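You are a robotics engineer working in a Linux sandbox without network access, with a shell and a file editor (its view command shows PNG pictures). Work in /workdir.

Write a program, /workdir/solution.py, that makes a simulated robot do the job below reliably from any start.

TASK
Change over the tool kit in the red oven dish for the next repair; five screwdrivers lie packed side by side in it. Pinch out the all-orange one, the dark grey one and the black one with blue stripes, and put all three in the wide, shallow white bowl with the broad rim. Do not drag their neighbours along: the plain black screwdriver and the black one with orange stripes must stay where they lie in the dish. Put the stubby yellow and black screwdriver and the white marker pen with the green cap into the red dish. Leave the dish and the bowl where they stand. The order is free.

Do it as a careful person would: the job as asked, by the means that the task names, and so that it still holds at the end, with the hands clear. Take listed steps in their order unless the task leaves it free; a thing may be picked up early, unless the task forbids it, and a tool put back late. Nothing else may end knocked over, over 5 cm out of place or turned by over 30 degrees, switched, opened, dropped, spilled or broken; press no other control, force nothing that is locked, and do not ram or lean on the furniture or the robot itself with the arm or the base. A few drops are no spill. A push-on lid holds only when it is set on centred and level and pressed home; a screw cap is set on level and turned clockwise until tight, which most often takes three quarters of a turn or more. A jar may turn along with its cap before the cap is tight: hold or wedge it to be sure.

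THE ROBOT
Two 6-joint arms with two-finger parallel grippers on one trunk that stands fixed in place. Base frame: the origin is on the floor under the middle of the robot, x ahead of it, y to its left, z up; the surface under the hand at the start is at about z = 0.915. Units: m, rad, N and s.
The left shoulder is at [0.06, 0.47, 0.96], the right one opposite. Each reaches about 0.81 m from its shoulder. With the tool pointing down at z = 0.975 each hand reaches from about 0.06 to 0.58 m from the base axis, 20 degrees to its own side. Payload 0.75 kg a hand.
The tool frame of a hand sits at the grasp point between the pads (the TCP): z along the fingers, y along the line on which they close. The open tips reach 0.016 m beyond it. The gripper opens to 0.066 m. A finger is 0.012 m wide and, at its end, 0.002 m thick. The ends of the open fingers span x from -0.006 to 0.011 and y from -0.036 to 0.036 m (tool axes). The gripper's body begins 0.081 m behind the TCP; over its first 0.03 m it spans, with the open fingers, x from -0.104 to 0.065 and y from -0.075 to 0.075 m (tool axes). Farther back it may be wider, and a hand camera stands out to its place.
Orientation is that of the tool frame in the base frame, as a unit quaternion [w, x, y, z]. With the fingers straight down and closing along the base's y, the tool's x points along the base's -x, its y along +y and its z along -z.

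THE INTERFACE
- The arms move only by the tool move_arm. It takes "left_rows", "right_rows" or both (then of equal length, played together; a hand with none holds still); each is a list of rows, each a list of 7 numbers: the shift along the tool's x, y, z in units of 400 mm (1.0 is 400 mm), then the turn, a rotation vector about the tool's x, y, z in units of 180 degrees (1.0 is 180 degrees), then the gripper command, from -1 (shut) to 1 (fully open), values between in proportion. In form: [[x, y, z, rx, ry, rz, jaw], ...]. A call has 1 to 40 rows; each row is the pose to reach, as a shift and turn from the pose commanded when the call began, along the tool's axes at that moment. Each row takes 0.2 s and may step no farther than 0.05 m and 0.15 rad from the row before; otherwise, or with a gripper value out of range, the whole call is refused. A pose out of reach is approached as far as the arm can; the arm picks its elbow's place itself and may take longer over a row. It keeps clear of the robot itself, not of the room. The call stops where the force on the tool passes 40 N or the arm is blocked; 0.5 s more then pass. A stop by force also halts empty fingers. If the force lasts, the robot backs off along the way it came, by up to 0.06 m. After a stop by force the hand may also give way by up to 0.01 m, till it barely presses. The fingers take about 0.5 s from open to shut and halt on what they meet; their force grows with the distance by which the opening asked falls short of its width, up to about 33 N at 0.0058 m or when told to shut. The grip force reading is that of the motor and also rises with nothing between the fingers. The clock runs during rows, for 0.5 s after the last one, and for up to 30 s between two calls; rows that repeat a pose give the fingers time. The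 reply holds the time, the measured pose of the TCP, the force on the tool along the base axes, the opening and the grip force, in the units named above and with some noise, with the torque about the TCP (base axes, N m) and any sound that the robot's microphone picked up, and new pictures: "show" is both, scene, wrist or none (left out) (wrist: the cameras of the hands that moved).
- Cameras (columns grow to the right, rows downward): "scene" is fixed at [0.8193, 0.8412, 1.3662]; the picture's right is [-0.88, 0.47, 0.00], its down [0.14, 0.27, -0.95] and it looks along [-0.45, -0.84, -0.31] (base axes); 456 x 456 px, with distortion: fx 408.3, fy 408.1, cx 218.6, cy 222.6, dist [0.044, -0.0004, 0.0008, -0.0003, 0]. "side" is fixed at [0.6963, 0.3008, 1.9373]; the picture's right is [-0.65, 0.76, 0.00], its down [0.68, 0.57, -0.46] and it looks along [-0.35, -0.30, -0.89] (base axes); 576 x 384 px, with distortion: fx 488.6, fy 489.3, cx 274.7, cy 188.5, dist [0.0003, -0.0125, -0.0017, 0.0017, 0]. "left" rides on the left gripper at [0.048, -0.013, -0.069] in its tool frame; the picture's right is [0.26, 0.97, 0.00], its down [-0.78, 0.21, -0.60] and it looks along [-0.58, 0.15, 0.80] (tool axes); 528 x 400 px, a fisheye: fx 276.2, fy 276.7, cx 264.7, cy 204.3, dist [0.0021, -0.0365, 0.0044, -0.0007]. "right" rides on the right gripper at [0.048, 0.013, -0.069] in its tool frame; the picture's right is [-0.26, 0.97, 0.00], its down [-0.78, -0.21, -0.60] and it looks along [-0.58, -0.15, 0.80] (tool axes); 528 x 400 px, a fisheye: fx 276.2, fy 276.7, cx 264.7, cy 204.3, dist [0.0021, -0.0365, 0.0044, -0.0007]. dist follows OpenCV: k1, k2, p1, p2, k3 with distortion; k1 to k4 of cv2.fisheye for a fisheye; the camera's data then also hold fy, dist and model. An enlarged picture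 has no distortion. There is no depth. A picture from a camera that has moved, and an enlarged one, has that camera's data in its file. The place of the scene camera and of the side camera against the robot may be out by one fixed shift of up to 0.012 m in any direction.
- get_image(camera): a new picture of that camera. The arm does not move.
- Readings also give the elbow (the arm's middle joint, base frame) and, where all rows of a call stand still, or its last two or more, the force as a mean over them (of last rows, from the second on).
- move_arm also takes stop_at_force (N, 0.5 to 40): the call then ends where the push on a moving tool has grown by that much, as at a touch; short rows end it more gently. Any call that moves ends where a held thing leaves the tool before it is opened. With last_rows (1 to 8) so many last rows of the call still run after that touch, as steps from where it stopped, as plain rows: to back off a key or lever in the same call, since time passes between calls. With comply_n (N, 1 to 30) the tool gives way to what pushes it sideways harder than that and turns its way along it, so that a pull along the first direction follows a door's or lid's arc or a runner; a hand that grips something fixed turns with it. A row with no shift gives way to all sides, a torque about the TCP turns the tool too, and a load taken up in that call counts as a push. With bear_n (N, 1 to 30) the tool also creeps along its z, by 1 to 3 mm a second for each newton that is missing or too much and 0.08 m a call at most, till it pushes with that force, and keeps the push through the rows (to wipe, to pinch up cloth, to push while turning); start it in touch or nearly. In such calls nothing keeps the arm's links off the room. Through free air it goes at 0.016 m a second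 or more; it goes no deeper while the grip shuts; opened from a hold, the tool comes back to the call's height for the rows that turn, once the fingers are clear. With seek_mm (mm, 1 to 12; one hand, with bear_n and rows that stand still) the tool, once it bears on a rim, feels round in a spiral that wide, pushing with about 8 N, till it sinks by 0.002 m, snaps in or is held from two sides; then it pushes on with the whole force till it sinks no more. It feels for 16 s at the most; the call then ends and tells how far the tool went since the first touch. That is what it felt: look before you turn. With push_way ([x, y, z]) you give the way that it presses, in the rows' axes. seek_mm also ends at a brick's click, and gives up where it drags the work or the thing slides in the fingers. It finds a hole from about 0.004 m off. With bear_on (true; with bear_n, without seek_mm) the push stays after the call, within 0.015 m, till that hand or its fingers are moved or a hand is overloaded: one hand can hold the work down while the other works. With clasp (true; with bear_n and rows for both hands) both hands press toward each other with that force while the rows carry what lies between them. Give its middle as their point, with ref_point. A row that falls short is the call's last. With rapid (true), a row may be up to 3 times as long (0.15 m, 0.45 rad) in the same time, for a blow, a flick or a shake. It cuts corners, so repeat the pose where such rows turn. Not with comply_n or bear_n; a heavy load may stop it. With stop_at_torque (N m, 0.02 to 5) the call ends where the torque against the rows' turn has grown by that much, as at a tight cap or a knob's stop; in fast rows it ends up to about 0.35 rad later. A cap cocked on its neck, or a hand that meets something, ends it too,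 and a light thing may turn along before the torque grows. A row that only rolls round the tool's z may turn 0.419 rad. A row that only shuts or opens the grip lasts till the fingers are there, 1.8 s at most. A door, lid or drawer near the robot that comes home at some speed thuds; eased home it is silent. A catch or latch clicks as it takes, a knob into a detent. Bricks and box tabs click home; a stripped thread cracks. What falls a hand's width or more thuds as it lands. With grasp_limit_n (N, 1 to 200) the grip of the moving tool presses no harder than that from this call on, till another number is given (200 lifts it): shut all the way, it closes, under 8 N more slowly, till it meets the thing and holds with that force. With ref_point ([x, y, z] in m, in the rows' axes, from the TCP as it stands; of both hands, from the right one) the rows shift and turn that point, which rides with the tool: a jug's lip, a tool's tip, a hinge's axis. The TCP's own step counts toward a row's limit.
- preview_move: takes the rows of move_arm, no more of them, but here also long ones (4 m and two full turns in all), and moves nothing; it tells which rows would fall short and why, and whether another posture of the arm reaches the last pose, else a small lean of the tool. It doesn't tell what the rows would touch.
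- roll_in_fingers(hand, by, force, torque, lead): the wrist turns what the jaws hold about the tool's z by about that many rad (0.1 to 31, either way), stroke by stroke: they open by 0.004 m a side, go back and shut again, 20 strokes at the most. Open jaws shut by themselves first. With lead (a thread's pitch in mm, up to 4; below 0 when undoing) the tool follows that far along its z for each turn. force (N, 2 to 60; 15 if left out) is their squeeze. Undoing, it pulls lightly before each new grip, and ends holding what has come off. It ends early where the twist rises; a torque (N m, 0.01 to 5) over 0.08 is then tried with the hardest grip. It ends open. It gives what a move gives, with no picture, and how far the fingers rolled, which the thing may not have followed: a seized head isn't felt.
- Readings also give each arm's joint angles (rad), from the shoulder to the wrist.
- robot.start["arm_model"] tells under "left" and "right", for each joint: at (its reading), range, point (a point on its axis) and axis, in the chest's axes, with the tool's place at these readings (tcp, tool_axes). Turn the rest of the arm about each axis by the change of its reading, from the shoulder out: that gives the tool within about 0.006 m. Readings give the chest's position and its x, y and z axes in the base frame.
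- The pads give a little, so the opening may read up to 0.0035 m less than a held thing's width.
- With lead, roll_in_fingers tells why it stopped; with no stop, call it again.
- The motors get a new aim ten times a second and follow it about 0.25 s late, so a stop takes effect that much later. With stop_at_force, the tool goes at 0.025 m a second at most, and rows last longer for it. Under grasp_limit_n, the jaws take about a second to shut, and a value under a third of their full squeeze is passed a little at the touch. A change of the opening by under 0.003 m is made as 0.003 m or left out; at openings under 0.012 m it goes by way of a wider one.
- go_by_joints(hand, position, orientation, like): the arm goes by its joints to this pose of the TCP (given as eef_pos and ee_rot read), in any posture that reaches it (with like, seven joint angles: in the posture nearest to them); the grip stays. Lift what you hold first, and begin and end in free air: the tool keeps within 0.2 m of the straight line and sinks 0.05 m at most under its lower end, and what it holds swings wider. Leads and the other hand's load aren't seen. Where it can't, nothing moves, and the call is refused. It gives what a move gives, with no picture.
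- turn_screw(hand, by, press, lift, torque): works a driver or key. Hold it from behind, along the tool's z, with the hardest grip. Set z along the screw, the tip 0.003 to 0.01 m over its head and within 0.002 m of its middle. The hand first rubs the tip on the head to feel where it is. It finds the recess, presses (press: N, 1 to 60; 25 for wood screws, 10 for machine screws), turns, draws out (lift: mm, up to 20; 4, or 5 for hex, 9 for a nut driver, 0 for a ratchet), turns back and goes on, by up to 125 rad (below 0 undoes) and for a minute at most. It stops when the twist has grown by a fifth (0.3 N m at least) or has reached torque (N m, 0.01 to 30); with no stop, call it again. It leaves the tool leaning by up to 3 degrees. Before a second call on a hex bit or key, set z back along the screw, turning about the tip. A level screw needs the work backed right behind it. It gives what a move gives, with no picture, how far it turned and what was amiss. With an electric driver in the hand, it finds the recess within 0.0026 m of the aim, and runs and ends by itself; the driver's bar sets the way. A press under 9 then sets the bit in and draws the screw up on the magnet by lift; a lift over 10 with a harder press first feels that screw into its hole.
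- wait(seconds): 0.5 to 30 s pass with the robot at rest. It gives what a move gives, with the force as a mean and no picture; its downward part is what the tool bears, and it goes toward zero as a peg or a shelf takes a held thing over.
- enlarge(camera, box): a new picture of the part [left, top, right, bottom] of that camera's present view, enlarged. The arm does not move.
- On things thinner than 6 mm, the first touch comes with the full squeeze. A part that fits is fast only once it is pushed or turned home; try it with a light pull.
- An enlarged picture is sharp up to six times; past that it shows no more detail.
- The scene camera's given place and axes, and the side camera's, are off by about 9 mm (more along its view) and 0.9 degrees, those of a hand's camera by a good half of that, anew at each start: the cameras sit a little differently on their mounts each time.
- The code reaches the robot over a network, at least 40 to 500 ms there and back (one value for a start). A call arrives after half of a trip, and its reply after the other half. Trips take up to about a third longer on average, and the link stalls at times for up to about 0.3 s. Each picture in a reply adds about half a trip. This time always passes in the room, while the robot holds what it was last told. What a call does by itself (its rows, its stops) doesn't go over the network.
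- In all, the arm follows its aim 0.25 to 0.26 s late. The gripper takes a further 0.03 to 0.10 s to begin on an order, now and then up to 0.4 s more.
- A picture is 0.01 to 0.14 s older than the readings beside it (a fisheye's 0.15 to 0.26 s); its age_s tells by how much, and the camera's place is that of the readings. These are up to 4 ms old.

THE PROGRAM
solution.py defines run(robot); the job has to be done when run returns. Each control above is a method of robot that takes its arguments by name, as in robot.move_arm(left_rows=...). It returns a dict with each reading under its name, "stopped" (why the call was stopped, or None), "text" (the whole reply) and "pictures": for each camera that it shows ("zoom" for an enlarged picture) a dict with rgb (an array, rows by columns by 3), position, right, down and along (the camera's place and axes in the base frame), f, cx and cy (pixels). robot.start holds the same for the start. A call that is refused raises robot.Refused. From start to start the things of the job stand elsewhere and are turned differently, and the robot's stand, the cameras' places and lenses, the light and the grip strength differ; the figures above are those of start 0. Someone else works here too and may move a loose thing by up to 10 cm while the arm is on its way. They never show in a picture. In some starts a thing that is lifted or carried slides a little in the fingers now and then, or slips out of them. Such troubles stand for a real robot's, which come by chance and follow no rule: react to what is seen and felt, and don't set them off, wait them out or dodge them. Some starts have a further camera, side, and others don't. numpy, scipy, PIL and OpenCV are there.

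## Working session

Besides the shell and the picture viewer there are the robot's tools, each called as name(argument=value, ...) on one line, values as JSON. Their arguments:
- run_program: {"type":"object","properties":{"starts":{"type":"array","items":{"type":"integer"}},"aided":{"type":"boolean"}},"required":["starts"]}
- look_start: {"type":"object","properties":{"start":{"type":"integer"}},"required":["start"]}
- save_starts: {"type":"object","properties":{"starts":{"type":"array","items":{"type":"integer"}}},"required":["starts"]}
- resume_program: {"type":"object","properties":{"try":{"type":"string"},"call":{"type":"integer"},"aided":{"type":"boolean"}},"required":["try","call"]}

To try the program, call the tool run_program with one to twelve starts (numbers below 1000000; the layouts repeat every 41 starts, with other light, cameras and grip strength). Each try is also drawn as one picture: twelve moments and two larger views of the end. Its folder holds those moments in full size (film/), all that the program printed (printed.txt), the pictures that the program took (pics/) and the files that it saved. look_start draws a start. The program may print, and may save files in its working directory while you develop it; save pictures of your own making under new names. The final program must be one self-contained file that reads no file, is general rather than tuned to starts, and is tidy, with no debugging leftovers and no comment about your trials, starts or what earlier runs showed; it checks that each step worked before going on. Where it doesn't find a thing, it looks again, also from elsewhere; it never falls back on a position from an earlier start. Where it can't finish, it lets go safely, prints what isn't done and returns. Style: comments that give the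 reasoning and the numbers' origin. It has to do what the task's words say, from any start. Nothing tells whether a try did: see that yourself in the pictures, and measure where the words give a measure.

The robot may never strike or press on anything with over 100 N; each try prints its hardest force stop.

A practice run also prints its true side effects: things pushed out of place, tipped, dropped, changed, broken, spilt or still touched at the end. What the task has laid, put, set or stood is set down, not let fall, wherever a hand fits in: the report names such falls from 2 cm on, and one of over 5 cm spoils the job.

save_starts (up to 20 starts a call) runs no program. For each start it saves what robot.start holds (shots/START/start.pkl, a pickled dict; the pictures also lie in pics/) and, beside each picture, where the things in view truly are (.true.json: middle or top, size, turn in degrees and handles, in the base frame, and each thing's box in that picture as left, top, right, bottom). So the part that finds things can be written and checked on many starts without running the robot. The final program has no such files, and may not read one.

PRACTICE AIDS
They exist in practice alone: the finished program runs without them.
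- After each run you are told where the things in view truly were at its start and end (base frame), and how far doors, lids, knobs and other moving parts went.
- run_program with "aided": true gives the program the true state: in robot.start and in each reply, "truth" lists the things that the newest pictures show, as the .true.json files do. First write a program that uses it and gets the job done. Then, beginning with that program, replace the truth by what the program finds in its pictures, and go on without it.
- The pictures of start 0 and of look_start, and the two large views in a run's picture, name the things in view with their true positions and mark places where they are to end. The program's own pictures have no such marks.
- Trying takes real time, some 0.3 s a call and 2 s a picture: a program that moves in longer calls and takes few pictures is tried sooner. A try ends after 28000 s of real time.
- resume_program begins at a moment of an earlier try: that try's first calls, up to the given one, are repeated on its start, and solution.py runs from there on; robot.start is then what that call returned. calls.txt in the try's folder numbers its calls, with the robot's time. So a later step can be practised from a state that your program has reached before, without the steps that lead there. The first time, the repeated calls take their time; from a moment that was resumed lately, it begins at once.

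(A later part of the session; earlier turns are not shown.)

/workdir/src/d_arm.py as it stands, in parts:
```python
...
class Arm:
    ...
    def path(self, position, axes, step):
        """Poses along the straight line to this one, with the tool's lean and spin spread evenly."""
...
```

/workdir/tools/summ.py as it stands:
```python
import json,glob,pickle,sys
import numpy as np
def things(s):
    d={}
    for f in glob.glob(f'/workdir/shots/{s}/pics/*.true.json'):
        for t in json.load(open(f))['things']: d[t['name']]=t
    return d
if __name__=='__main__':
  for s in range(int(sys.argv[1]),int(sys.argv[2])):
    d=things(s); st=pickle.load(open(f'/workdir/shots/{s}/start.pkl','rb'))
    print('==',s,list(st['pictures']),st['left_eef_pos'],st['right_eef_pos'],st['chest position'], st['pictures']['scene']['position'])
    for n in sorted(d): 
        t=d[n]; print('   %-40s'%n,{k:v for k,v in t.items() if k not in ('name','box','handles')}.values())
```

```bash
cd /workdir && cat src/b_view.py src/d_arm.py
```

```text
# ----------------------------------------------------------------------------------------------
# Pictures
# ----------------------------------------------------------------------------------------------

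class Camera:
    """A hand camera's fisheye lens at some pose; the columns of axes are right, down and along."""

    def __init__(self, picture, position, axes):
        self.picture, self.position, self.axes = picture, position, axes
        self.focal = np.array([picture["f"], picture["fy"]])
        self.centre = np.array([picture["cx"], picture["cy"]])

    def moved(self, rotation, shift, pivot):
        return Camera(self.picture, pivot + shift + rotation @ (self.position - pivot),
                      rotation @ self.axes)

    def project(self, points):
        q = (points - self.position) @ self.axes
        off_axis = np.hypot(q[..., 0], q[..., 1]) + 1e-9
        angle = np.arctan2(off_axis, q[..., 2])
        bent = angle * np.polyval([*self.picture["dist"][3::-1], 1], np.minimum(angle, 1.3) ** 2)
        return q[..., :2] * (bent / off_axis)[..., None] * self.focal + self.centre


def sample(image, pixels):
    """The image at these pixels (..., n, 2); NaN outside it."""
    flat = pixels.reshape(-1, pixels.shape[-2], 2).astype(np.float32)
    values = cv2.remap(image, flat[..., 0], flat[..., 1], cv2.INTER_LINEAR, borderValue=[np.nan] * 4)
    return values.reshape(pixels.shape[:-1] + image.shape[2:])


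def find_edges(image, pixels, normals, reach, contrast):
    """Search along each normal for where the image falls.  Returns the places and which are real."""
    steps = np.arange(-reach - 1, reach + 1.01, 0.5)
    profile = sample(image, pixels[:, None] + steps[:, None] * normals[:, None])
    fall = np.nan_to_num(profile[:, :-4] - profile[:, 4:]) / contrast
    steps = steps[2:-2]
    inner = fall[:, 1:-1]
    peak = (inner >= fall[:, :-2]) & (inner > fall[:, 2:]) & (inner > 1)
    # Of several edges the stronger one wins, and of two good ones the nearer.
    worth = np.log(np.maximum(inner, 1)) - 0.8 * np.abs(steps[1:-1]) / reach
    best = np.where(peak, worth, -9).argmax(1) + 1
    a, b, c = (fall[np.arange(len(best)), best + k] for k in (-1, 0, 1))
    offset = steps[best] + 0.25 * (a - c) / np.minimum(a - 2 * b + c, -1e-6)
    return pixels + np.clip(offset, -reach, reach)[:, None] * normals, peak.any(1)


def fit_outlines(outlines, start, prior, covariance, reaches):
    """Fit parameters so that outlines lie on their edges, held by a Gaussian prior.

    Each outline is (trace, image, contrast).  trace(x) gives two arrays of pixels: the outline's
    points, and for each a point a little farther along it, with the inside on the right.
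    Returns the parameters, their covariance and how many points of each outline lie on an edge.
    """
    x, held = start.copy(), np.linalg.inv(covariance)
    for reach in reaches:
        found = []
        for trace, image, contrast in outlines:
            pixels, ahead = trace(x)
            normals = unit(ahead - pixels) @ np.array([[0.0, -1.0], [1.0, 0.0]])
            found.append((*find_edges(image, pixels, normals, reach, contrast), normals))
        edges, real, normals = (np.concatenate(part) for part in zip(*found))

        def misses(x):
            return ((np.concatenate([o[0](x)[0] for o in outlines]) - edges) * normals).sum(1)

        miss = misses(x)
        slopes = np.stack([misses(x + 1e-5 * e) - miss for e in np.eye(len(x))], 1) / 1e-5
        for _ in range(4):
            # Neighbouring points err together, so each counts as if it were 1.5 px unsure.
            weight = real / (1 + (3 * miss / reach) ** 2) ** 2 / max(1.5, reach / 2) ** 2
            information = held + slopes.T @ (weight[:, None] * slopes)
            step = np.linalg.solve(information, held @ (prior - x) - slopes.T @ (weight * miss))
            x, miss = x + step, miss + slopes @ step
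    on_edge = np.split(real & (np.abs(miss) < 1.2), np.cumsum([len(f[1]) for f in found])[:-1])
    return x, np.linalg.inv(information), [int(hits.sum()) for hits in on_edge]


# One finger's hull in the tool's axes, y counted outward from the opening: four corners of the
# tip, four at the knuckle.  Fitted to the outlines of the fingers in the hand cameras' pictures.
FINGER = np.array([[0.0086, 0, 0.016], [0.0086, 0.0018, 0.016],
                   [-0.0013, 0, 0.016], [-0.0013, 0.0018, 0.016],
                   [0.019, 0.0049, -0.035], [0.019, 0.0229, -0.035],
                   [-0.019, 0.0049, -0.035], [-0.012, 0.0229, -0.035]])


def fingers(points, opening):
    """Points of one finger, placed on both."""
    one = points + [0, opening / 2, 0]
    return np.stack([one, one * [1, -1, 1]])


def finger_outline(camera, opening):
    """Points on the fingers' straight edges as this camera (in the tool's axes) sees them."""
    points, ahead = [], []
    for corners in fingers(FINGER, opening):
        q = (corners - camera.position) @ camera.axes
        hull = cv2.convexHull((1000 * q[:, :2] / q[:, 2:]).astype(np.float32), returnPoints=False)
        for a, b in zip(hull[:, 0], np.roll(hull[:, 0], -1)):
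            if min(a, b) < 4:
                count = int(np.linalg.norm(corners[b] - corners[a]) / 0.0012) + 1
                share = (np.arange(count)[:, None] + 0.5) / count
                points.append(corners[a] + share * (corners[b] - corners[a]))
                ahead.append(points[-1] + 0.001 * unit(corners[b] - corners[a]))
    return np.concatenate(points), np.concatenate(ahead)


def dish_rim(dish):
    """Points round the inner edge of the dish's rim, clockwise from above."""
    straight = DISH_HALF - DISH_CORNER
    arc = np.linspace(0, np.pi / 2, 11)
    quarter = np.concatenate([
        np.c_[np.full(14, DISH_HALF[0]), np.linspace(0.003, straight[1], 14, endpoint=False)],
        straight + DISH_CORNER * direction(arc)[:, :2],
        np.c_[np.linspace(0.003, straight[0], 22, endpoint=False)[::-1], np.full(22, DISH_HALF[1])]])
    half = np.concatenate([quarter, (quarter * [-1, 1])[::-1]])
    ring = np.concatenate([half, -half])[::-1]
    c, s = np.cos(dish[2]), np.sin(dish[2])
    return np.c_[dish[:2] + ring @ np.array([[c, s], [-s, c]]), np.full(len(ring), DISH_RIM)]


def bowl_rim(bowl):
    """Points round the outer edge of the bowl, clockwise from above."""
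    return np.r_[bowl, BOWL_RIM] + BOWL_RADIUS * direction(-np.arange(120) * np.pi / 60)


def ring_trace(camera, ring):
    pixels = camera.project(ring)
    return pixels, pixels + np.roll(pixels, -1, 0) - np.roll(pixels, 1, 0)


# ----------------------------------------------------------------------------------------------
# The arms
# ----------------------------------------------------------------------------------------------

FULL_OPENING = 0.066
# Half the dead band (rad) that friction leaves in each joint, shoulder to wrist; measured by
# reversing one joint at a time, and taken a little low so that feeding it forward cannot overshoot.
DEAD_BAND = np.array([0.003, 0.016, 0.007, 0.005, 0.004, 0.004])
TOOL_IN_FLANGE = np.array([[0.0, 0, 1], [0, 1, 0], [-1, 0, 0]])


class Arm:
    """One arm with its gripper.  Its poses are true ones: the reading plus what pictures add."""

    def __init__(self, robot, side):
        self.robot, self.side = robot, side
        model = robot.start["arm_model"][side]
        points = np.array(model["point"])
        self.shoulder = points[1] + robot.start["chest position"]
        self.upper, self.fore, self.hand = np.linalg.norm(
            [points[3] - points[1], points[5] - points[3], model["tcp"] - points[5]], axis=1)
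        self.error = np.zeros(6)        # true pose less the reading: turn about the TCP, shift
        self.mount = np.zeros(6)        # the same for the camera on the hand, in the tool's axes
        self.jaw = FULL_OPENING
        self.take(robot.start)
        self.aim = self.read            # what was last commanded; rows count from it
        self.play = np.zeros(6)         # where each joint is in its dead band, -1 to 1

    def take(self, reply):
        w, x, y, z = reply[self.side + "_ee_rot"]
        self.read = (np.array(reply[self.side + "_eef_pos"]),
                     Rotation.from_quat([x, y, z, w]).as_matrix())
        self.opening = reply[self.side + "_opening"]
        self.reply = reply

    @property
    def pose(self):
        return self.read[0] + self.error[3:], turn(self.error[:3]) @ self.read[1]

    def as_read(self, position, axes):
        return position - self.error[3:], turn(-self.error[:3]) @ axes

    def joints(self, position, axes):
        """Heading and rise of the upper arm, bend of the elbow, and the wrist's three angles."""
        wrist = position - self.hand * axes[..., 2] - self.shoulder
        heading = heading_of(wrist)
        span = (wrist ** 2).sum(-1) - self.upper ** 2 - self.fore ** 2
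        bend = np.arccos(np.clip(span / (2 * self.upper * self.fore), -1, 1))
        rise = (np.arctan2(wrist[..., 2], np.hypot(wrist[..., 0], wrist[..., 1]))
                + np.arctan2(self.fore * np.sin(bend), self.upper + self.fore * np.cos(bend)))
        rest = euler("ZY", heading, bend - rise).swapaxes(-1, -2) @ axes @ TOOL_IN_FLANGE.T
        return np.stack([heading, rise, bend, np.arctan2(rest[..., 1, 0], -rest[..., 2, 0]),
                         np.arccos(np.clip(rest[..., 0, 0], -1, 1)),
                         np.arctan2(rest[..., 0, 1], rest[..., 0, 2])], -1)

    def pose_at(self, joints):
        heading, rise, bend, *wrist = joints.T
        axes = euler("ZY", heading, bend - rise) @ euler("XYX", *wrist) @ TOOL_IN_FLANGE
        return (self.shoulder + self.upper * direction(heading, rise)
                + self.fore * direction(heading, rise - bend) + self.hand * axes[..., 2]), axes

    def strain(self, position, axes):
        """0 for an easy pose, 1 at the limit of the arm, more beyond it."""
        _, _, bend, twist, pitch, roll = self.joints(*self.as_read(position, axes)).T
        # With the elbow bent by under 0.25 rad the arm is within 5 mm of being stretched out.
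        # The wrist's pitch ends at 2.2 rad, its rolls at 3.05; at a pitch of 0 it flips over.
        return np.max([(0.65 - bend) / 0.4, (pitch - 1.95) / 0.2, (0.6 - pitch) / 0.3,
                       (np.abs(roll) - 2.5) / 0.35, (np.abs(twist) - 1.5) / 0.6, 0 * bend], axis=0)

    def path(self, position, axes, step):
        """Poses along the straight line to this one, with the tool's lean and spin spread evenly."""
        ends = []
        for p, r in (self.read, (position, axes)):
            lean = unit(np.cross(-UP, r[:, 2])) * np.arccos(np.clip(-r[2, 2], -1, 1))
            outward = heading_of(p - self.shoulder)     # the spin must not wrap round behind it
            spin = outward + wrap(heading_of(-(turn(-lean) @ r)[:, 0]) - outward)
            ends.append(np.r_[p, lean, spin])
        change = ends[1] - ends[0]
        angle = np.linalg.norm(change[3:6]) + abs(change[6])
        rows = int(max(np.linalg.norm(change[:3]) / step, angle / 0.1)) + 1
        way = ends[0] + np.outer(np.arange(1, rows + 1) / rows, change)
        return way[:, :3], turn(way[:, 3:6]) @ turn(np.outer(way[:, 6], UP)) @ DOWNWARD

    def send(self, positions, axes, **options):
        """Command these poses, one a row.  False if the robot stopped the call."""
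        for first in range(0, len(positions), 20):      # 20 rows turn by well under half a turn
            p, r = positions[first:first + 20], axes[first:first + 20]
            rows = np.c_[(p - self.aim[0]) @ self.aim[1] / 0.4, rotvec(self.aim[1].T @ r) / np.pi,
                         np.full(len(p), 2 * self.jaw / FULL_OPENING - 1)]
            self.take(self.robot.move_arm(**{self.side + "_rows": rows.tolist()}, **options))
            self.aim = p[-1], r[-1]
            if self.reply["stopped"]:
                self.aim, self.play = self.read, np.zeros(6)
                return False
        return True

    def follow(self, positions, axes, feed=1.0):
        """Move through poses (as read), taking up each joint's dead band where it reverses."""
        before = self.joints(*self.read)
        lag = self.joints(*self.aim) - before
        play, aims = self.play, []
        for joints in self.joints(positions, axes):
            play = np.clip(play + (joints - before) / 0.002, -1, 1)
            aims.append(joints + lag + feed * DEAD_BAND * (play - self.play))
            before = joints
        self.play = play
        return self.send(*self.pose_at(np.array(aims)))

    def move(self, position, axes=None, step=0.03, within=0.006):
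        """Go straight to a true pose and correct till the reading is that near.  False if stopped."""
        position, axes = self.as_read(position, self.pose[1] if axes is None else axes)
        going = self.follow(*self.path(position, axes, step))
        for feed in (0.8, 0.5, 0.3):
            if not going or np.linalg.norm(self.read[0] - position) < within:
                break
            going = self.follow(*self.path(position, axes, step), feed)
        return going

    def set_jaw(self, opening):
        self.jaw = float(np.clip(opening, 0, FULL_OPENING))
        return self.send(self.aim[0][None], self.aim[1][None])
```

```bash
cd /workdir && cat src/e_plan.py tools/truth.py /tmp/p.py
```

```text
# ----------------------------------------------------------------------------------------------
# Planning: where the hand fits, and where a thing comes to rest
# ----------------------------------------------------------------------------------------------

class Relief:
    """The height of all that is known to stand on the top, in a square round some place."""
    CELL = 0.001
    HALF = 0.27
    MARGINS = (0, 2, 4, 7, 11)      # mm

    def __init__(self, centre, dish, bowl, things):
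        self.corner = centre[:2] - self.HALF
        line = np.arange(0, 2 * self.HALF, self.CELL)
        xy = self.corner + np.stack(np.meshgrid(line, line, indexing="ij"), -1)
        # The dish's wall leans out by 12 mm and is 4 mm thick; a handle juts 29 mm from each end.
        out = outside_rim(dish, xy)
        along, across = np.moveaxis(np.abs(in_dish_axes(dish, xy)), -1, 0)
        handle = (along < DISH_HALF[0] + 0.029) & (across < 0.068)
        wall = np.interp(out, [-0.018, -0.011, 0], [DISH_FLOOR, DISH_FLOOR + 0.007, DISH_RIM])
        height = np.where((out < 0.004) | handle, wall, TOP)
        radius = np.linalg.norm(xy - bowl, axis=-1)
        height = np.maximum(height, np.interp(radius, *BOWL_PROFILE, right=TOP))
        for kind, lie in things.items():
            flat = lie.axis[:2]
            station = (xy - lie.butt[:2]) @ flat / max(flat @ flat, 0.05)
            aside = np.linalg.norm(xy - lie.at(station)[..., :2], axis=-1)
            rise = kind.radius(station) ** 2 - aside ** 2
            crest = lie.butt[2] + station * lie.axis[2] + np.sqrt(np.abs(rise))
            covered = (rise > 0) & (station > 0) & (station < kind.length)
            height = np.where(covered, np.maximum(height, crest), height)
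        self.height = height.astype(np.float32)
        self.grown = []
        for margin in self.MARGINS:
            disc = cv2.getStructuringElement(cv2.MORPH_ELLIPSE, (2 * margin + 1,) * 2)
            self.grown.append(np.maximum(self.height + margin * 0.001,
                                         cv2.dilate(self.height, disc)))

    def cells(self, points):
        index = np.clip(np.rint((points[..., :2] - self.corner) / self.CELL).astype(int),
                        0, len(self.height) - 1)
        return index[..., 0], index[..., 1]

    def room(self, points):
        """How many of the margins each point keeps; 0 if it is inside something."""
        cells = self.cells(points)
        return sum(points[..., 2] > grown[cells] for grown in self.grown)

    def floor_under(self, kind, middle, heading, spare=0.0):
        """Stations counted from the centre of mass, and the lowest that the axis can be at each."""
        station = np.linspace(0, kind.length, 36)
        radius = kind.radius(station)[:, None]
        angle = np.radians([-80, -55, -28, 0, 28, 55, 80])
        ahead = station - kind.balance
        points = (middle[:, None, None] + ahead[:, None, None] * direction(heading)[:, None, None]
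                  + ((radius + spare) * np.sin(angle))[..., None]
                  * direction(heading + np.pi / 2)[:, None, None])
        return ahead, (self.height[self.cells(points)] + radius * np.cos(angle)).max(-1)


def level_at(ahead, floor, slope):
    """Height of the centre of mass at which a thing, lowered at this slope, first touches."""
    return (floor - np.multiply.outer(np.tan(slope), ahead)).max(-1)


# Corners of the hand behind the fingers (tool axes), after the robot's description: the rail, the
# camera on the near side and the bracket on the far side.
HAND = np.array(
    [(x, y, -0.081) for x in (-0.03, 0.03) for y in np.linspace(-0.075, 0.075, 9)]
    + [(x, y, z) for x, z in ((0.048, -0.069), (0.065, -0.081), (0.072, -0.1))
       for y in (-0.028, -0.01, 0.01, 0.028)]
    + [(x, y, z) for x, z in ((-0.06, -0.081), (-0.085, -0.085), (-0.104, -0.1))
       for y in (-0.024, 0, 0.024)])
KNUCKLE = np.array([(x, y, z) for x in (-0.018, 0, 0.02)
                    for y, z in ((0.029, -0.044), (0.031, -0.055), (0.005, -0.05))])
FINGER_SKIN = np.concatenate([FINGER[:4] + share * (FINGER[4:] - FINGER[:4])
                              for share in (0, 0.12, 0.25, 0.4, 0.6, 0.8, 1)])
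FINGER_SKIN = np.concatenate([FINGER_SKIN, (FINGER_SKIN[1::4] + FINGER_SKIN[3::4]) / 2])


def crowding(relief, position, axes, opening):
    """Cost of how near the hand comes to other things in each pose.

    The fingertips are placed to about 2 mm; farther back the hand's unknown lean adds to that.
    """
    cost = 0
    for points, prices in ((fingers(FINGER_SKIN, opening), (30, 6, 1, 0, 0, 0)),
                           (fingers(KNUCKLE, opening), (90, 25, 8, 2, 0, 0)),
                           (HAND, (90, 40, 15, 5, 1, 0))):
        placed = position[:, None] + points.reshape(-1, 3) @ axes.swapaxes(1, 2)
        price = np.array(prices)[relief.room(placed)]
        cost = cost + price.max(1) + price.mean(1)
    return cost


def strain_cost(arm, position, axes):
    strain = arm.strain(position, axes)
    return np.where(strain < 1, 4 * strain ** 3, np.inf)


def thing_axes(heading, slope, roll):
    """Axes whose x is the thing's axis and whose z is up, rolled about the thing."""
    return euler("ZYX", heading, -slope, roll)


@dataclass
class Hold:
    """A thing in the fingers: its axes (see thing_axes) and its butt, in the tool's axes."""
    axes: np.ndarray
    butt: np.ndarray
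    opening: float      # at which the fingers are clear of it

    def tool_pose(self, butt, axes):
        tool = axes @ self.axes.T
        return butt - tool @ self.butt, tool

    def lie(self, position, axes):
        return Lie(position + axes @ self.butt, axes @ self.axes[:, 0])


def make_hold(kind, station, pitch, flipped, spare):
    """The fingers lean toward the butt by pitch; the camera is over the tip unless flipped."""
    tool = euler("YZ", pitch, np.pi * (not flipped)) @ DOWNWARD
    # The axis is pinched 10 mm above the fingertips, or as deep as leaves them 4 mm over the floor.
    depth = min(0.010, (max(kind.radii) - 0.004 - 0.005 * abs(np.sin(pitch))) / np.cos(pitch))
    pinch = np.array([0.0037, 0, 0.016 - depth])
    width = 2 * kind.radius(station + np.array([-0.009, 0, 0.009])).max()
    return Hold(tool.T, pinch - station * tool.T[:, 0], width + 2 * spare)


@dataclass
class Spots:
    """Ways to set a thing down: where its butt is and its axes at the release, with a cost."""
    butt: np.ndarray
    axes: np.ndarray
    cost: np.ndarray


def spots_from(relief, kind, middle, heading, cost, spare, keep=260):
    """Let the thing settle at each place, and list releases at and near that resting pose."""
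    ahead, floor = relief.floor_under(kind, middle, heading)
    slopes = np.radians(np.arange(-24, 25, 2))
    levels = np.stack([level_at(ahead, floor, slope) for slope in slopes], 1)
    slope, level = slopes[levels.argmin(1)], levels.min(1)
    wide = relief.floor_under(kind, middle, heading, spare)[1]
    cost = cost + 300 * (level - TOP) + 200 * (level_at(ahead, wide, slope) - level)
    best = np.argsort(cost)[:keep]
    i, tip, lift, roll = grid(best, np.radians([-12, -6, 0, 6]), [0, 0.007],
                              np.radians(np.arange(-40, 41, 10)))
    release = level_at(ahead, floor[i], slope[i] + tip) + lift
    axes = thing_axes(heading[i], slope[i] + tip, roll)
    butt = np.c_[middle[i, :2], release] - kind.balance * axes[:, :, 0]
    sink = release - level[i]
    return Spots(butt, axes, cost[i] + 250 * sink + 15000 * sink ** 2 + 3 * roll ** 2)


def bowl_spots(relief, kind, bowl, aside):
    """The handle goes into the well, with as little as may be of the shaft over the rim."""
    heading, back, side = grid(np.radians(np.arange(0, 360, 10)), np.arange(0.02, 0.085, 0.01),
                               [-0.03, -0.015, 0, 0.015, 0.03])
    middle = (np.r_[bowl, 0] + (kind.balance - back)[:, None] * direction(heading)
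              + side[:, None] * direction(heading + np.pi / 2))
    cost = 150 * np.maximum(kind.length / 2 - back, 0) + 100 * np.abs(np.abs(side) - aside)
    return spots_from(relief, kind, middle, heading, cost, 0.002, keep=700)


def dish_spots(relief, kind, dish):
    """Flat on the dish's floor, clear of what lies there."""
    heading, along, across = grid(dish[2] + np.radians(np.arange(0, 360, 15)),
                                  np.arange(-0.11, 0.111, 0.02), np.arange(-0.075, 0.076, 0.0125))
    middle = (np.r_[dish[:2], 0] + along[:, None] * direction(dish[2])
              + across[:, None] * direction(dish[2] + np.pi / 2))
    return spots_from(relief, kind, middle, heading, np.zeros(len(heading)), 0.014, keep=400)


def best_release(arm, relief, hold, spots):
    """The cheapest of the spots for this hold: (cost, position, axes) of the tool."""
    position, axes = hold.tool_pose(spots.butt, spots.axes)
    near = np.flatnonzero(np.linalg.norm(position - arm.hand * axes[:, :, 2] - arm.shoulder, axis=1)
                          < arm.upper + arm.fore + 0.01)
    if not len(near):
        return np.inf, None, None
    cost = spots.cost[near] + strain_cost(arm, position[near], axes[near])
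    order = np.argsort(cost)[:1500]
    near = near[order]
    cost = cost[order] + crowding(relief, position[near], axes[near], hold.opening)
    return cost.min(), position[near[cost.argmin()]], axes[near[cost.argmin()]]


def grasps(arm, relief, kind, lie):
    """For each way to hold the thing, the best pose to take it in: (cost, hold, position, axes)."""
    roll, = grid(np.radians(np.arange(-36, 37, 6)))
    axes = thing_axes(heading_of(lie.axis), np.arcsin(lie.axis[2]), roll)
    for station, price in kind.grips:
        for pitch, flipped in zip(*grid(np.radians(np.arange(-42, 43, 6)), [False, True])):
            options = []
            for spare, tight in ((0.010, 0), (0.006, 1), (0.003, 3), (0.001, 6)):
                hold = make_hold(kind, station, pitch, flipped, spare)
                position, tool = hold.tool_pose(lie.butt, axes)
                cost = price + tight + 8 * roll ** 2 + 3 * pitch ** 2 + strain_cost(arm, position, tool)
                if np.isfinite(cost.min()):
                    cost = cost + crowding(relief, position, tool, hold.opening)
                    options.append((cost.min(), hold, position[cost.argmin()], tool[cost.argmin()]))
            if options:
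                yield min(options, key=lambda option: option[0])


TRUE={'black and blue cross-head screwdriver':BLUE,'black and orange flat screwdriver':STRIPED,'grey cross-head screwdriver':GREY,'orange flat screwdriver':ORANGE,'plain black flat screwdriver':BLACK,'stubby screwdriver':STUBBY,'marker pen':PEN}
SHORT={BLUE:'blue',STRIPED:'strip',GREY:'grey',ORANGE:'orange',BLACK:'black',STUBBY:'stubby',PEN:'pen'}
def from_truth(ts):
    dish=bowl=None; L={}
    for t in ts:
        if t['name']=='oven dish': dish=np.r_[t['centre'][:2],np.radians(t['yaw'])]
        if t['name']=='pasta bowl': bowl=np.array(t['centre'][:2])
        if t['name'] in TRUE:
            k=TRUE[t['name']]; a=direction(np.radians(t['yaw'])); L[k]=Lie(np.array(t['centre'])-a*k.length/2,a)
    return dish,bowl,L
import sys,time,pickle; sys.path.insert(0,'tools')
exec(''.join(open(f'src/{f}.py').read() for f in ['a_head','b_view','d_arm','e_plan']))
exec(open('tools/truth.py').read())
from summ import things
class R: pass
for s in map(int,sys.argv[1:]):
    r=R(); r.start=pickle.load(open(f'shots/{s}/start.pkl','rb')); arms=[Arm(r,h) for h in ('left','right')]
    dish,bowl,L=from_truth(things(s).values()); out=[]
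    for kind in (BLUE,GREY,ORANGE,STUBBY,PEN):
        t0=time.time(); lie=L.pop(kind); rel=Relief(lie.at(kind.balance),dish,bowl,L)
        tob=kind in (BLUE,GREY,ORANGE); goal=Relief(bowl if tob else dish,dish,bowl,L)
        sp=bowl_spots(goal,kind,bowl,0 if kind is BLUE else 0.03) if tob else dish_spots(goal,kind,dish)
        G=sorted([(g,a) for a in arms for g in grasps(a,rel,kind,lie)],key=lambda g:g[0][0]); best=(np.inf,)
        for g,a in G:
            if g[0]+sp.cost.min()>best[0]: break
            c,p,ax=best_release(a,goal,g[1],sp)
            if c+g[0]<best[0]: best=(c+g[0],g,a,c,p,ax)
        if len(best)==1: print(s,kind.name,'NONE'); continue
        _,g,a,c,p,ax=best; h=g[1]; e=h.lie(p,ax); L[kind]=e; ref=np.r_[bowl if tob else dish[:2],0]
        print('%d %-6s %s grasp %.1f st %.3f ax %s op %.3f lean %d | rel %.1f lean %d head %d slope %d com %s mid %.3f t %.1f'%(s,SHORT[kind],a.side[0],g[0],-(h.butt@h.axes[:,0]),h.axes[:,0].round(2),h.opening,np.degrees(np.arccos(-g[3][2,2])),c,np.degrees(np.arccos(-ax[2,2])),np.degrees(heading_of(e.axis)),np.degrees(np.arcsin(e.axis[2])),(e.at(kind.balance)-ref).round(3),np.linalg.norm((e.at(kind.length/2)-ref)[:2]),time.time()-t0))
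```

View /workdir/start0/pics/000_right.png

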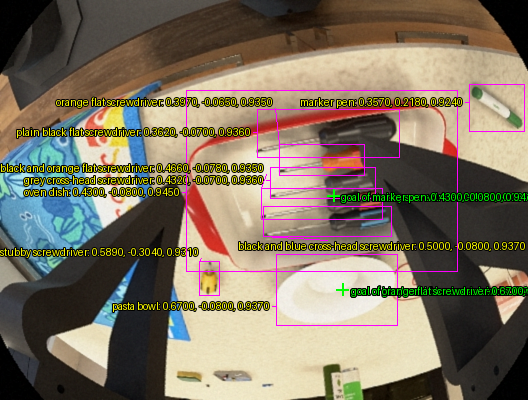

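View /workdir/start0/pics/000_side.png

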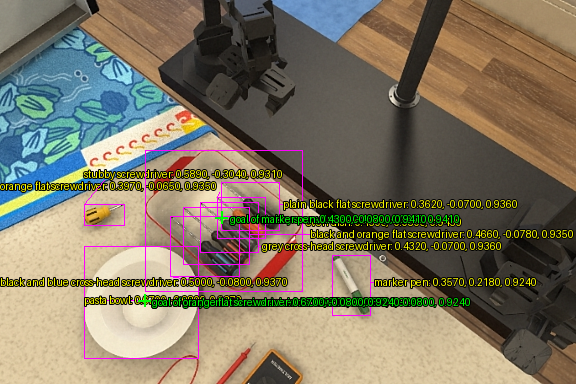

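```bash
cd /workdir && cat tools/s2.py tools/summ.py tools/mont.py && python tools/s2.py | head -60; python - <<'E'
import sys; sys.path.insert(0,'tools')
from summ import things
for k,v in things(0).items(): print(k,v)
E
```

```text
import sys,os,pickle; sys.path.insert(0,'tools')
from summ import things
import numpy as np
for s in sorted(int(x) for x in os.listdir('shots')):
    d=things(s); st=pickle.load(open(f'/workdir/shots/{s}/start.pkl','rb'))
    f=lambda n:('%.3f %6.3f %4d'%(*d[n]['centre'][:2],d[n]['yaw'])) if n in d else '-'*17
    D=np.array(d['oven dish']['centre'])
    rel=[tuple(np.round(np.array(d[n]['centre'])-D,3)[:2].tolist())+(d[n]['yaw'],) for n in ['plain black flat screwdriver','orange flat screwdriver','grey cross-head screwdriver','black and orange flat screwdriver','black and blue cross-head screwdriver']]
    same=rel==[(-0.068,0.01,-90),(-0.033,0.015,-90),(0.002,0.01,-90),(0.036,0.002,-90),(0.07,0,-90)]
    print('%5d'%s,'S' if 'side' in st['pictures'] else '-','dish',f('oven dish'),'bowl',f('pasta bowl'),'stub',f('stubby screwdriver'),'pen',f('marker pen'),'L',np.round(st['left_eef_pos'][:2],2),'same' if same else rel)
import json,glob,pickle,sys
import numpy as np
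def things(s):
    d={}
    for f in glob.glob(f'/workdir/shots/{s}/pics/*.true.json'):
        for t in json.load(open(f))['things']: d[t['name']]=t
    return d
if __name__=='__main__':
  for s in range(int(sys.argv[1]),int(sys.argv[2])):
    d=things(s); st=pickle.load(open(f'/workdir/shots/{s}/start.pkl','rb'))
    print('==',s,list(st['pictures']),st['left_eef_pos'],st['right_eef_pos'],st['chest position'], st['pictures']['scene']['position'])
    for n in sorted(d): 
        t=d[n]; print('   %-40s'%n,{k:v for k,v in t.items() if k not in ('name','box','handles')}.values())
import sys,cv2,numpy as np
def mont(files,out,cols,scale=1,labels=None):
    ims=[cv2.imread(f) if isinstance(f,str) else f for f in files]
    ims=[cv2.resize(i,None,fx=scale,fy=scale,interpolation=cv2.INTER_AREA if scale<1 else cv2.INTER_CUBIC) for i in ims]
    h=max(i.shape[0] for i in ims); w=max(i.shape[1] for i in ims)
    rows=(len(ims)+cols-1)//cols
    M=np.zeros((rows*h,cols*w,3),np.uint8)
    for k,i in enumerate(ims):
        r,c=divmod(k,cols); M[r*h:r*h+i.shape[0],c*w:c*w+i.shape[1]]=i
        if labels: cv2.putText(M,str(labels[k]),(c*w+5,r*h+18),0,0.6,(0,255,0),2)
    cv2.imwrite(out,M)
    0 S dish 0.430 -0.080  -90 bowl 0.670 -0.080  -90 stub 0.589 -0.304  156 pen 0.357  0.218   66 L [0.3  0.47] same
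    1 S dish 0.380 -0.030  -90 bowl 0.620 -0.030  -90 stub 0.547 -0.272 -163 pen 0.377  0.315   47 L [0.26 0.14] same
    2 S dish 0.380 -0.080  -90 bowl 0.630 -0.078  173 stub 0.625 -0.257   42 pen 0.399  0.136  171 L [0.3  0.47] same
    3 S dish 0.430 -0.080  -90 bowl 0.670 -0.080  -90 stub 0.672 -0.263  -46 pen 0.336  0.260 -156 L [0.27 0.11] same
    4 S dish 0.380 -0.080  -90 bowl 0.649 -0.069  179 stub 0.644 -0.270 -101 pen 0.412  0.139   11 L [0.3  0.47] same
    5 S dish 0.380 -0.030  -90 bowl 0.659 -0.043 -177 stub 0.482 -0.251  179 pen 0.387  0.290 -164 L [0.26 0.14] same
    6 S dish 0.430 -0.080  -90 bowl 0.670 -0.080  -90 stub 0.558 -0.312 -150 pen 0.341  0.211 -130 L [0.3  0.47] same
    7 S dish 0.380 -0.130  -90 bowl 0.719 -0.167  173 stub 0.616 -0.350 -130 pen 0.447  0.138   94 L [0.3  0.47] same
    8 S dish 0.430 -0.080  -90 bowl 0.670 -0.080  -90 stub 0.652 -0.276  -53 pen 0.298  0.218   98 L [0.3  0.47] same
    9 S dish 0.380 -0.030  -90 bowl 0.620 -0.030  -90 stub 0.618 -0.214 -171 pen 0.330  0.249  106 L [0.26 0.13] same
   10 S dish 0.380 -0.130  -90 bowl 0.641 -0.147   84 stub 0.646 -0.365  -94 pen 0.326  0.199   -4 L [0.28 0.08] same
   11 S dish 0.430 -0.080  -90 bowl 0.670 -0.080  -90 stub 0.635 -0.269    6 pen 0.325  0.181  -50 L [0.27 0.09] same
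   12 S dish 0.380 -0.130  -90 bowl 0.684 -0.180  175 stub 0.516 -0.379 -134 pen 0.324  0.258  -82 L [0.3  0.47] same
   13 S dish 0.430 -0.080  -90 bowl 0.670 -0.080  -90 stub 0.679 -0.233  -11 pen 0.476  0.297  101 L [0.28 0.09] same
   14 S dish 0.430 -0.130  -90 bowl 0.693 -0.153 -170 stub 0.687 -0.335  158 pen 0.422  0.191  106 L [0.3  0.47] same
   15 S dish 0.380 -0.130  -90 bowl 0.687 -0.125  -92 stub 0.660 -0.320 -121 pen 0.380  0.215  -22 L [0.3  0.47] same
   16 S dish 0.430 -0.080  -90 bowl 0.689 -0.100   94 stub 0.699 -0.285   73 pen 0.433  0.279   53 L [0.27 0.11] same
   17 S dish 0.430 -0.080  -90 bowl 0.670 -0.080  -90 stub 0.720 -0.295    0 pen 0.451  0.233  -86 L [0.28 0.09] same
   18 S dish 0.430 -0.080  -90 bowl 0.670 -0.080  -90 stub 0.662 -0.228   -7 pen 0.411  0.300  -83 L [0.27 0.12] same
   19 S dish 0.430 -0.080  -90 bowl 0.670 -0.080  -90 stub 0.628 -0.323 -132 pen 0.324  0.241 -173 L [0.28 0.09] same
   20 S dish 0.380 -0.130  -90 bowl 0.676 -0.120  -89 stub 0.646 -0.328   60 pen 0.321  0.140  -78 L [0.3  0.47] same
   21 S dish 0.380 -0.030  -90 bowl 0.653 -0.031  174 stub 0.548 -0.257  -33 pen 0.384  0.269  -28 L [0.26 0.13] same
   22 S dish 0.430 -0.080  -90 bowl 0.670 -0.111   88 stub 0.663 -0.286   39 pen 0.350  0.281   10 L [0.28 0.09] same
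   23 S dish 0.430 -0.180  -90 bowl 0.701 -0.185 -178 stub 0.640 -0.353 -169 pen 0.422  0.111 -148 L [0.3  0.47] same
   24 S dish 0.380 -0.030  -90 bowl 0.620 -0.030  -90 stub 0.658 -0.196   27 pen 0.295  0.272  130 L [0.28 0.09] same
   25 S dish 0.380 -0.130  -90 bowl 0.666 -0.141   -8 stub 0.614 -0.348    5 pen 0.285  0.118 -137 L [0.3  0.47] same
   26 S dish 0.380  0.070  -90 bowl 0.685  0.071    4 stub 0.615 -0.138  144 pen 0.393  0.405  165 L [0.32 0.28] same
   27 S dish 0.430 -0.080  -90 bowl 0.690 -0.085  -91 stub 0.621 -0.290  -86 pen 0.471  0.190 -169 L [0.3  0.47] same
   28 S dish 0.380 -0.130  -90 bowl 0.677 -0.149   91 stub 0.641 -0.336  -99 pen 0.287  0.122 -140 L [0.3  0.47] same
   29 S dish 0.430 -0.130  -90 bowl 0.677 -0.143 -177 stub 0.669 -0.317  -44 pen 0.351  0.180  167 L [0.3  0.47] same
   30 S dish 0.380  0.070  -90 bowl 0.653  0.051   93 stub 0.576 -0.163   -8 pen 0.288  0.350   41 L [0.3  0.19] same
   31 S dish 0.380 -0.030  -90 bowl 0.620 -0.030  -90 stub 0.670 -0.206  -51 pen 0.337  0.357   63 L [0.3  0.18] same
   32 S dish 0.380 -0.130  -90 bowl 0.730 -0.143  -84 stub 0.701 -0.315  -28 pen 0.404  0.236  -63 L [0.28 0.07] same
   33 S dish 0.430 -0.180  -90 bowl 0.706 -0.184  -93 stub 0.634 -0.401  116 pen 0.402  0.122  -19 L [0.3  0.47] same
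   34 S dish 0.430 -0.080  -90 bowl 0.697 -0.106   73 stub 0.604 -0.322 -120 pen 0.470  0.207   41 L [0.3  0.47] same
   35 S dish 0.380 -0.030  -90 bowl 0.646 -0.032   92 stub 0.646 -0.242  -70 pen 0.327  0.256  140 L [0.26 0.13] same
   36 S dish 0.430 -0.080  -90 bowl 0.670 -0.080  -90 stub 0.520 -0.323 -165 pen 0.359  0.202 -111 L [0.28 0.08] same
   37 S dish 0.480 -0.130  -90 bowl 0.720 -0.130  -90 stub 0.772 -0.293  155 pen 0.412  0.203  147 L [0.28 0.08] same
   38 S dish 0.430 -0.080  -90 bowl 0.687 -0.078  -86 stub 0.678 -0.305 -127 pen 0.483  0.299  -56 L [0.3  0.47] same
   39 S dish 0.380 -0.030  -90 bowl 0.672 -0.050    1 stub 0.481 -0.246  170 pen 0.301  0.219   47 L [0.26 0.13] same
   40 S dish 0.380 -0.030  -90 bowl 0.648 -0.038  101 stub 0.558 -0.240 -126 pen 0.449  0.349   84 L [0.27 0.1 ] same
   41 S dish 0.430 -0.080  -90 bowl 0.670 -0.080  -90 stub 0.589 -0.304  156 pen 0.357  0.218   66 L [0.28 0.09] same
   42 S dish 0.380 -0.030  -90 bowl 0.620 -0.030  -90 stub 0.547 -0.272 -163 pen 0.377  0.315   47 L [0.27 0.1 ] same
   43 S dish 0.380 -0.080  -90 bowl 0.630 -0.078  173 stub 0.626 -0.257   42 pen 0.399  0.136  171 L [0.28 0.09] same
   82 S dish 0.430 -0.080  -90 bowl 0.670 -0.080  -90 stub 0.589 -0.304  156 pen 0.357  0.218   66 L [0.28 0.08] same
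   83 S dish 0.380 -0.030  -90 bowl 0.620 -0.030  -90 stub 0.547 -0.272 -163 pen 0.377  0.315   47 L [0.27 0.1 ] same
 1000 S dish 0.430 -0.080  -90 bowl 0.689 -0.100   94 stub 0.699 -0.285   73 pen 0.433  0.279   53 L [0.27 0.1 ] same
 1001 S dish 0.430 -0.080  -90 bowl 0.670 -0.080  -90 stub 0.720 -0.295    0 pen 0.451  0.233  -86 L [0.28 0.09] same
 5003 S dish 0.380 -0.030  -90 bowl 0.620 -0.030  -90 stub 0.548 -0.272 -163 pen 0.377  0.315   47 L [0.26 0.14] same
77777 S dish 0.430 -0.080  -90 bowl 0.670 -0.080  -90 stub 0.589 -0.304  156 pen 0.357  0.218   66 L [0.3  0.47] same
grey cross-head screwdriver {'name': 'grey cross-head screwdriver', 'centre': [0.432, -0.07, 0.936], 'size': [0.17, 0.026, 0.03], 'yaw': -90.0, 'tilt': 0, 'foot_top_z': [0.921, 0.951], 'box': [-27, 105, -4, 136]}
pasta bowl {'name': 'pasta bowl', 'centre': [0.67, -0.08, 0.937], 'size': [0.23, 0.226, 0.045], 'yaw': -90.0, 'tilt': 0, 'foot_top_z': [0.915, 0.96], 'box': [-24, 209, 20, 265]}
black and blue cross-head screwdriver {'name': 'black and blue cross-head screwdriver', 'centre': [0.5, -0.08, 0.937], 'size': [0.2, 0.028, 0.032], 'yaw': -90.0, 'tilt': 0, 'foot_top_z': [0.921, 0.953]}
orange flat screwdriver {'name': 'orange flat screwdriver', 'centre': [0.397, -0.065, 0.935], 'size': [0.14, 0.024, 0.028], 'yaw': -90.0, 'tilt': 0, 'foot_top_z': [0.921, 0.949], 'box': [-25, 90, -4, 122]}
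stubby screwdriver {'name': 'stubby screwdriver', 'centre': [0.589, -0.304, 0.931], 'size': [0.09, 0.028, 0.032], 'yaw': 156.0, 'tilt': 0, 'foot_top_z': [0.915, 0.947]}
oven dish {'name': 'oven dish', 'centre': [0.43, -0.08, 0.945], 'size': [0.35, 0.22, 0.06], 'yaw': -90.0, 'tilt': 0, 'foot_top_z': [0.915, 0.975], 'handles': [[0.43, 0.087, 0.971], [0.43, -0.247, 0.971]], 'box': [-29, 39, 36, 147]}
marker pen {'name': 'marker pen', 'centre': [0.357, 0.218, 0.924], 'size': [0.135, 0.02, 0.018], 'yaw': 66.0, 'tilt': 0, 'foot_top_z': [0.915, 0.933], 'box': [24, 32, 124, 131]}
plain black flat screwdriver {'name': 'plain black flat screwdriver', 'centre': [0.362, -0.07, 0.936], 'size': [0.17, 0.026, 0.03], 'yaw': -90.0, 'tilt': 0, 'foot_top_z': [0.921, 0.951], 'box': [-20, 73, -3, 104]}
black and orange flat screwdriver {'name': 'black and orange flat screwdriver', 'centre': [0.466, -0.078, 0.935], 'size': [0.195, 0.024, 0.028], 'yaw': -90.0, 'tilt': 0, 'foot_top_z': [0.921, 0.949]}
long cross-head screwdriver {'name': 'long cross-head screwdriver', 'centre': [0.578, 0.563, 0.928], 'size': [0.225, 0.026, 0.03], 'yaw': -87.0, 'tilt': 30, 'foot_top_z': [0.908, 0.947], 'box': [208, 254, 344, 286]}
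probe thermometer {'name': 'probe thermometer', 'centre': [0.625, 0.555, 0.923], 'size': [0.2, 0.028, 0.016], 'yaw': -90.0, 'tilt': 0, 'foot_top_z': [0.915, 0.931], 'box': [207, 270, 320, 298]}
```

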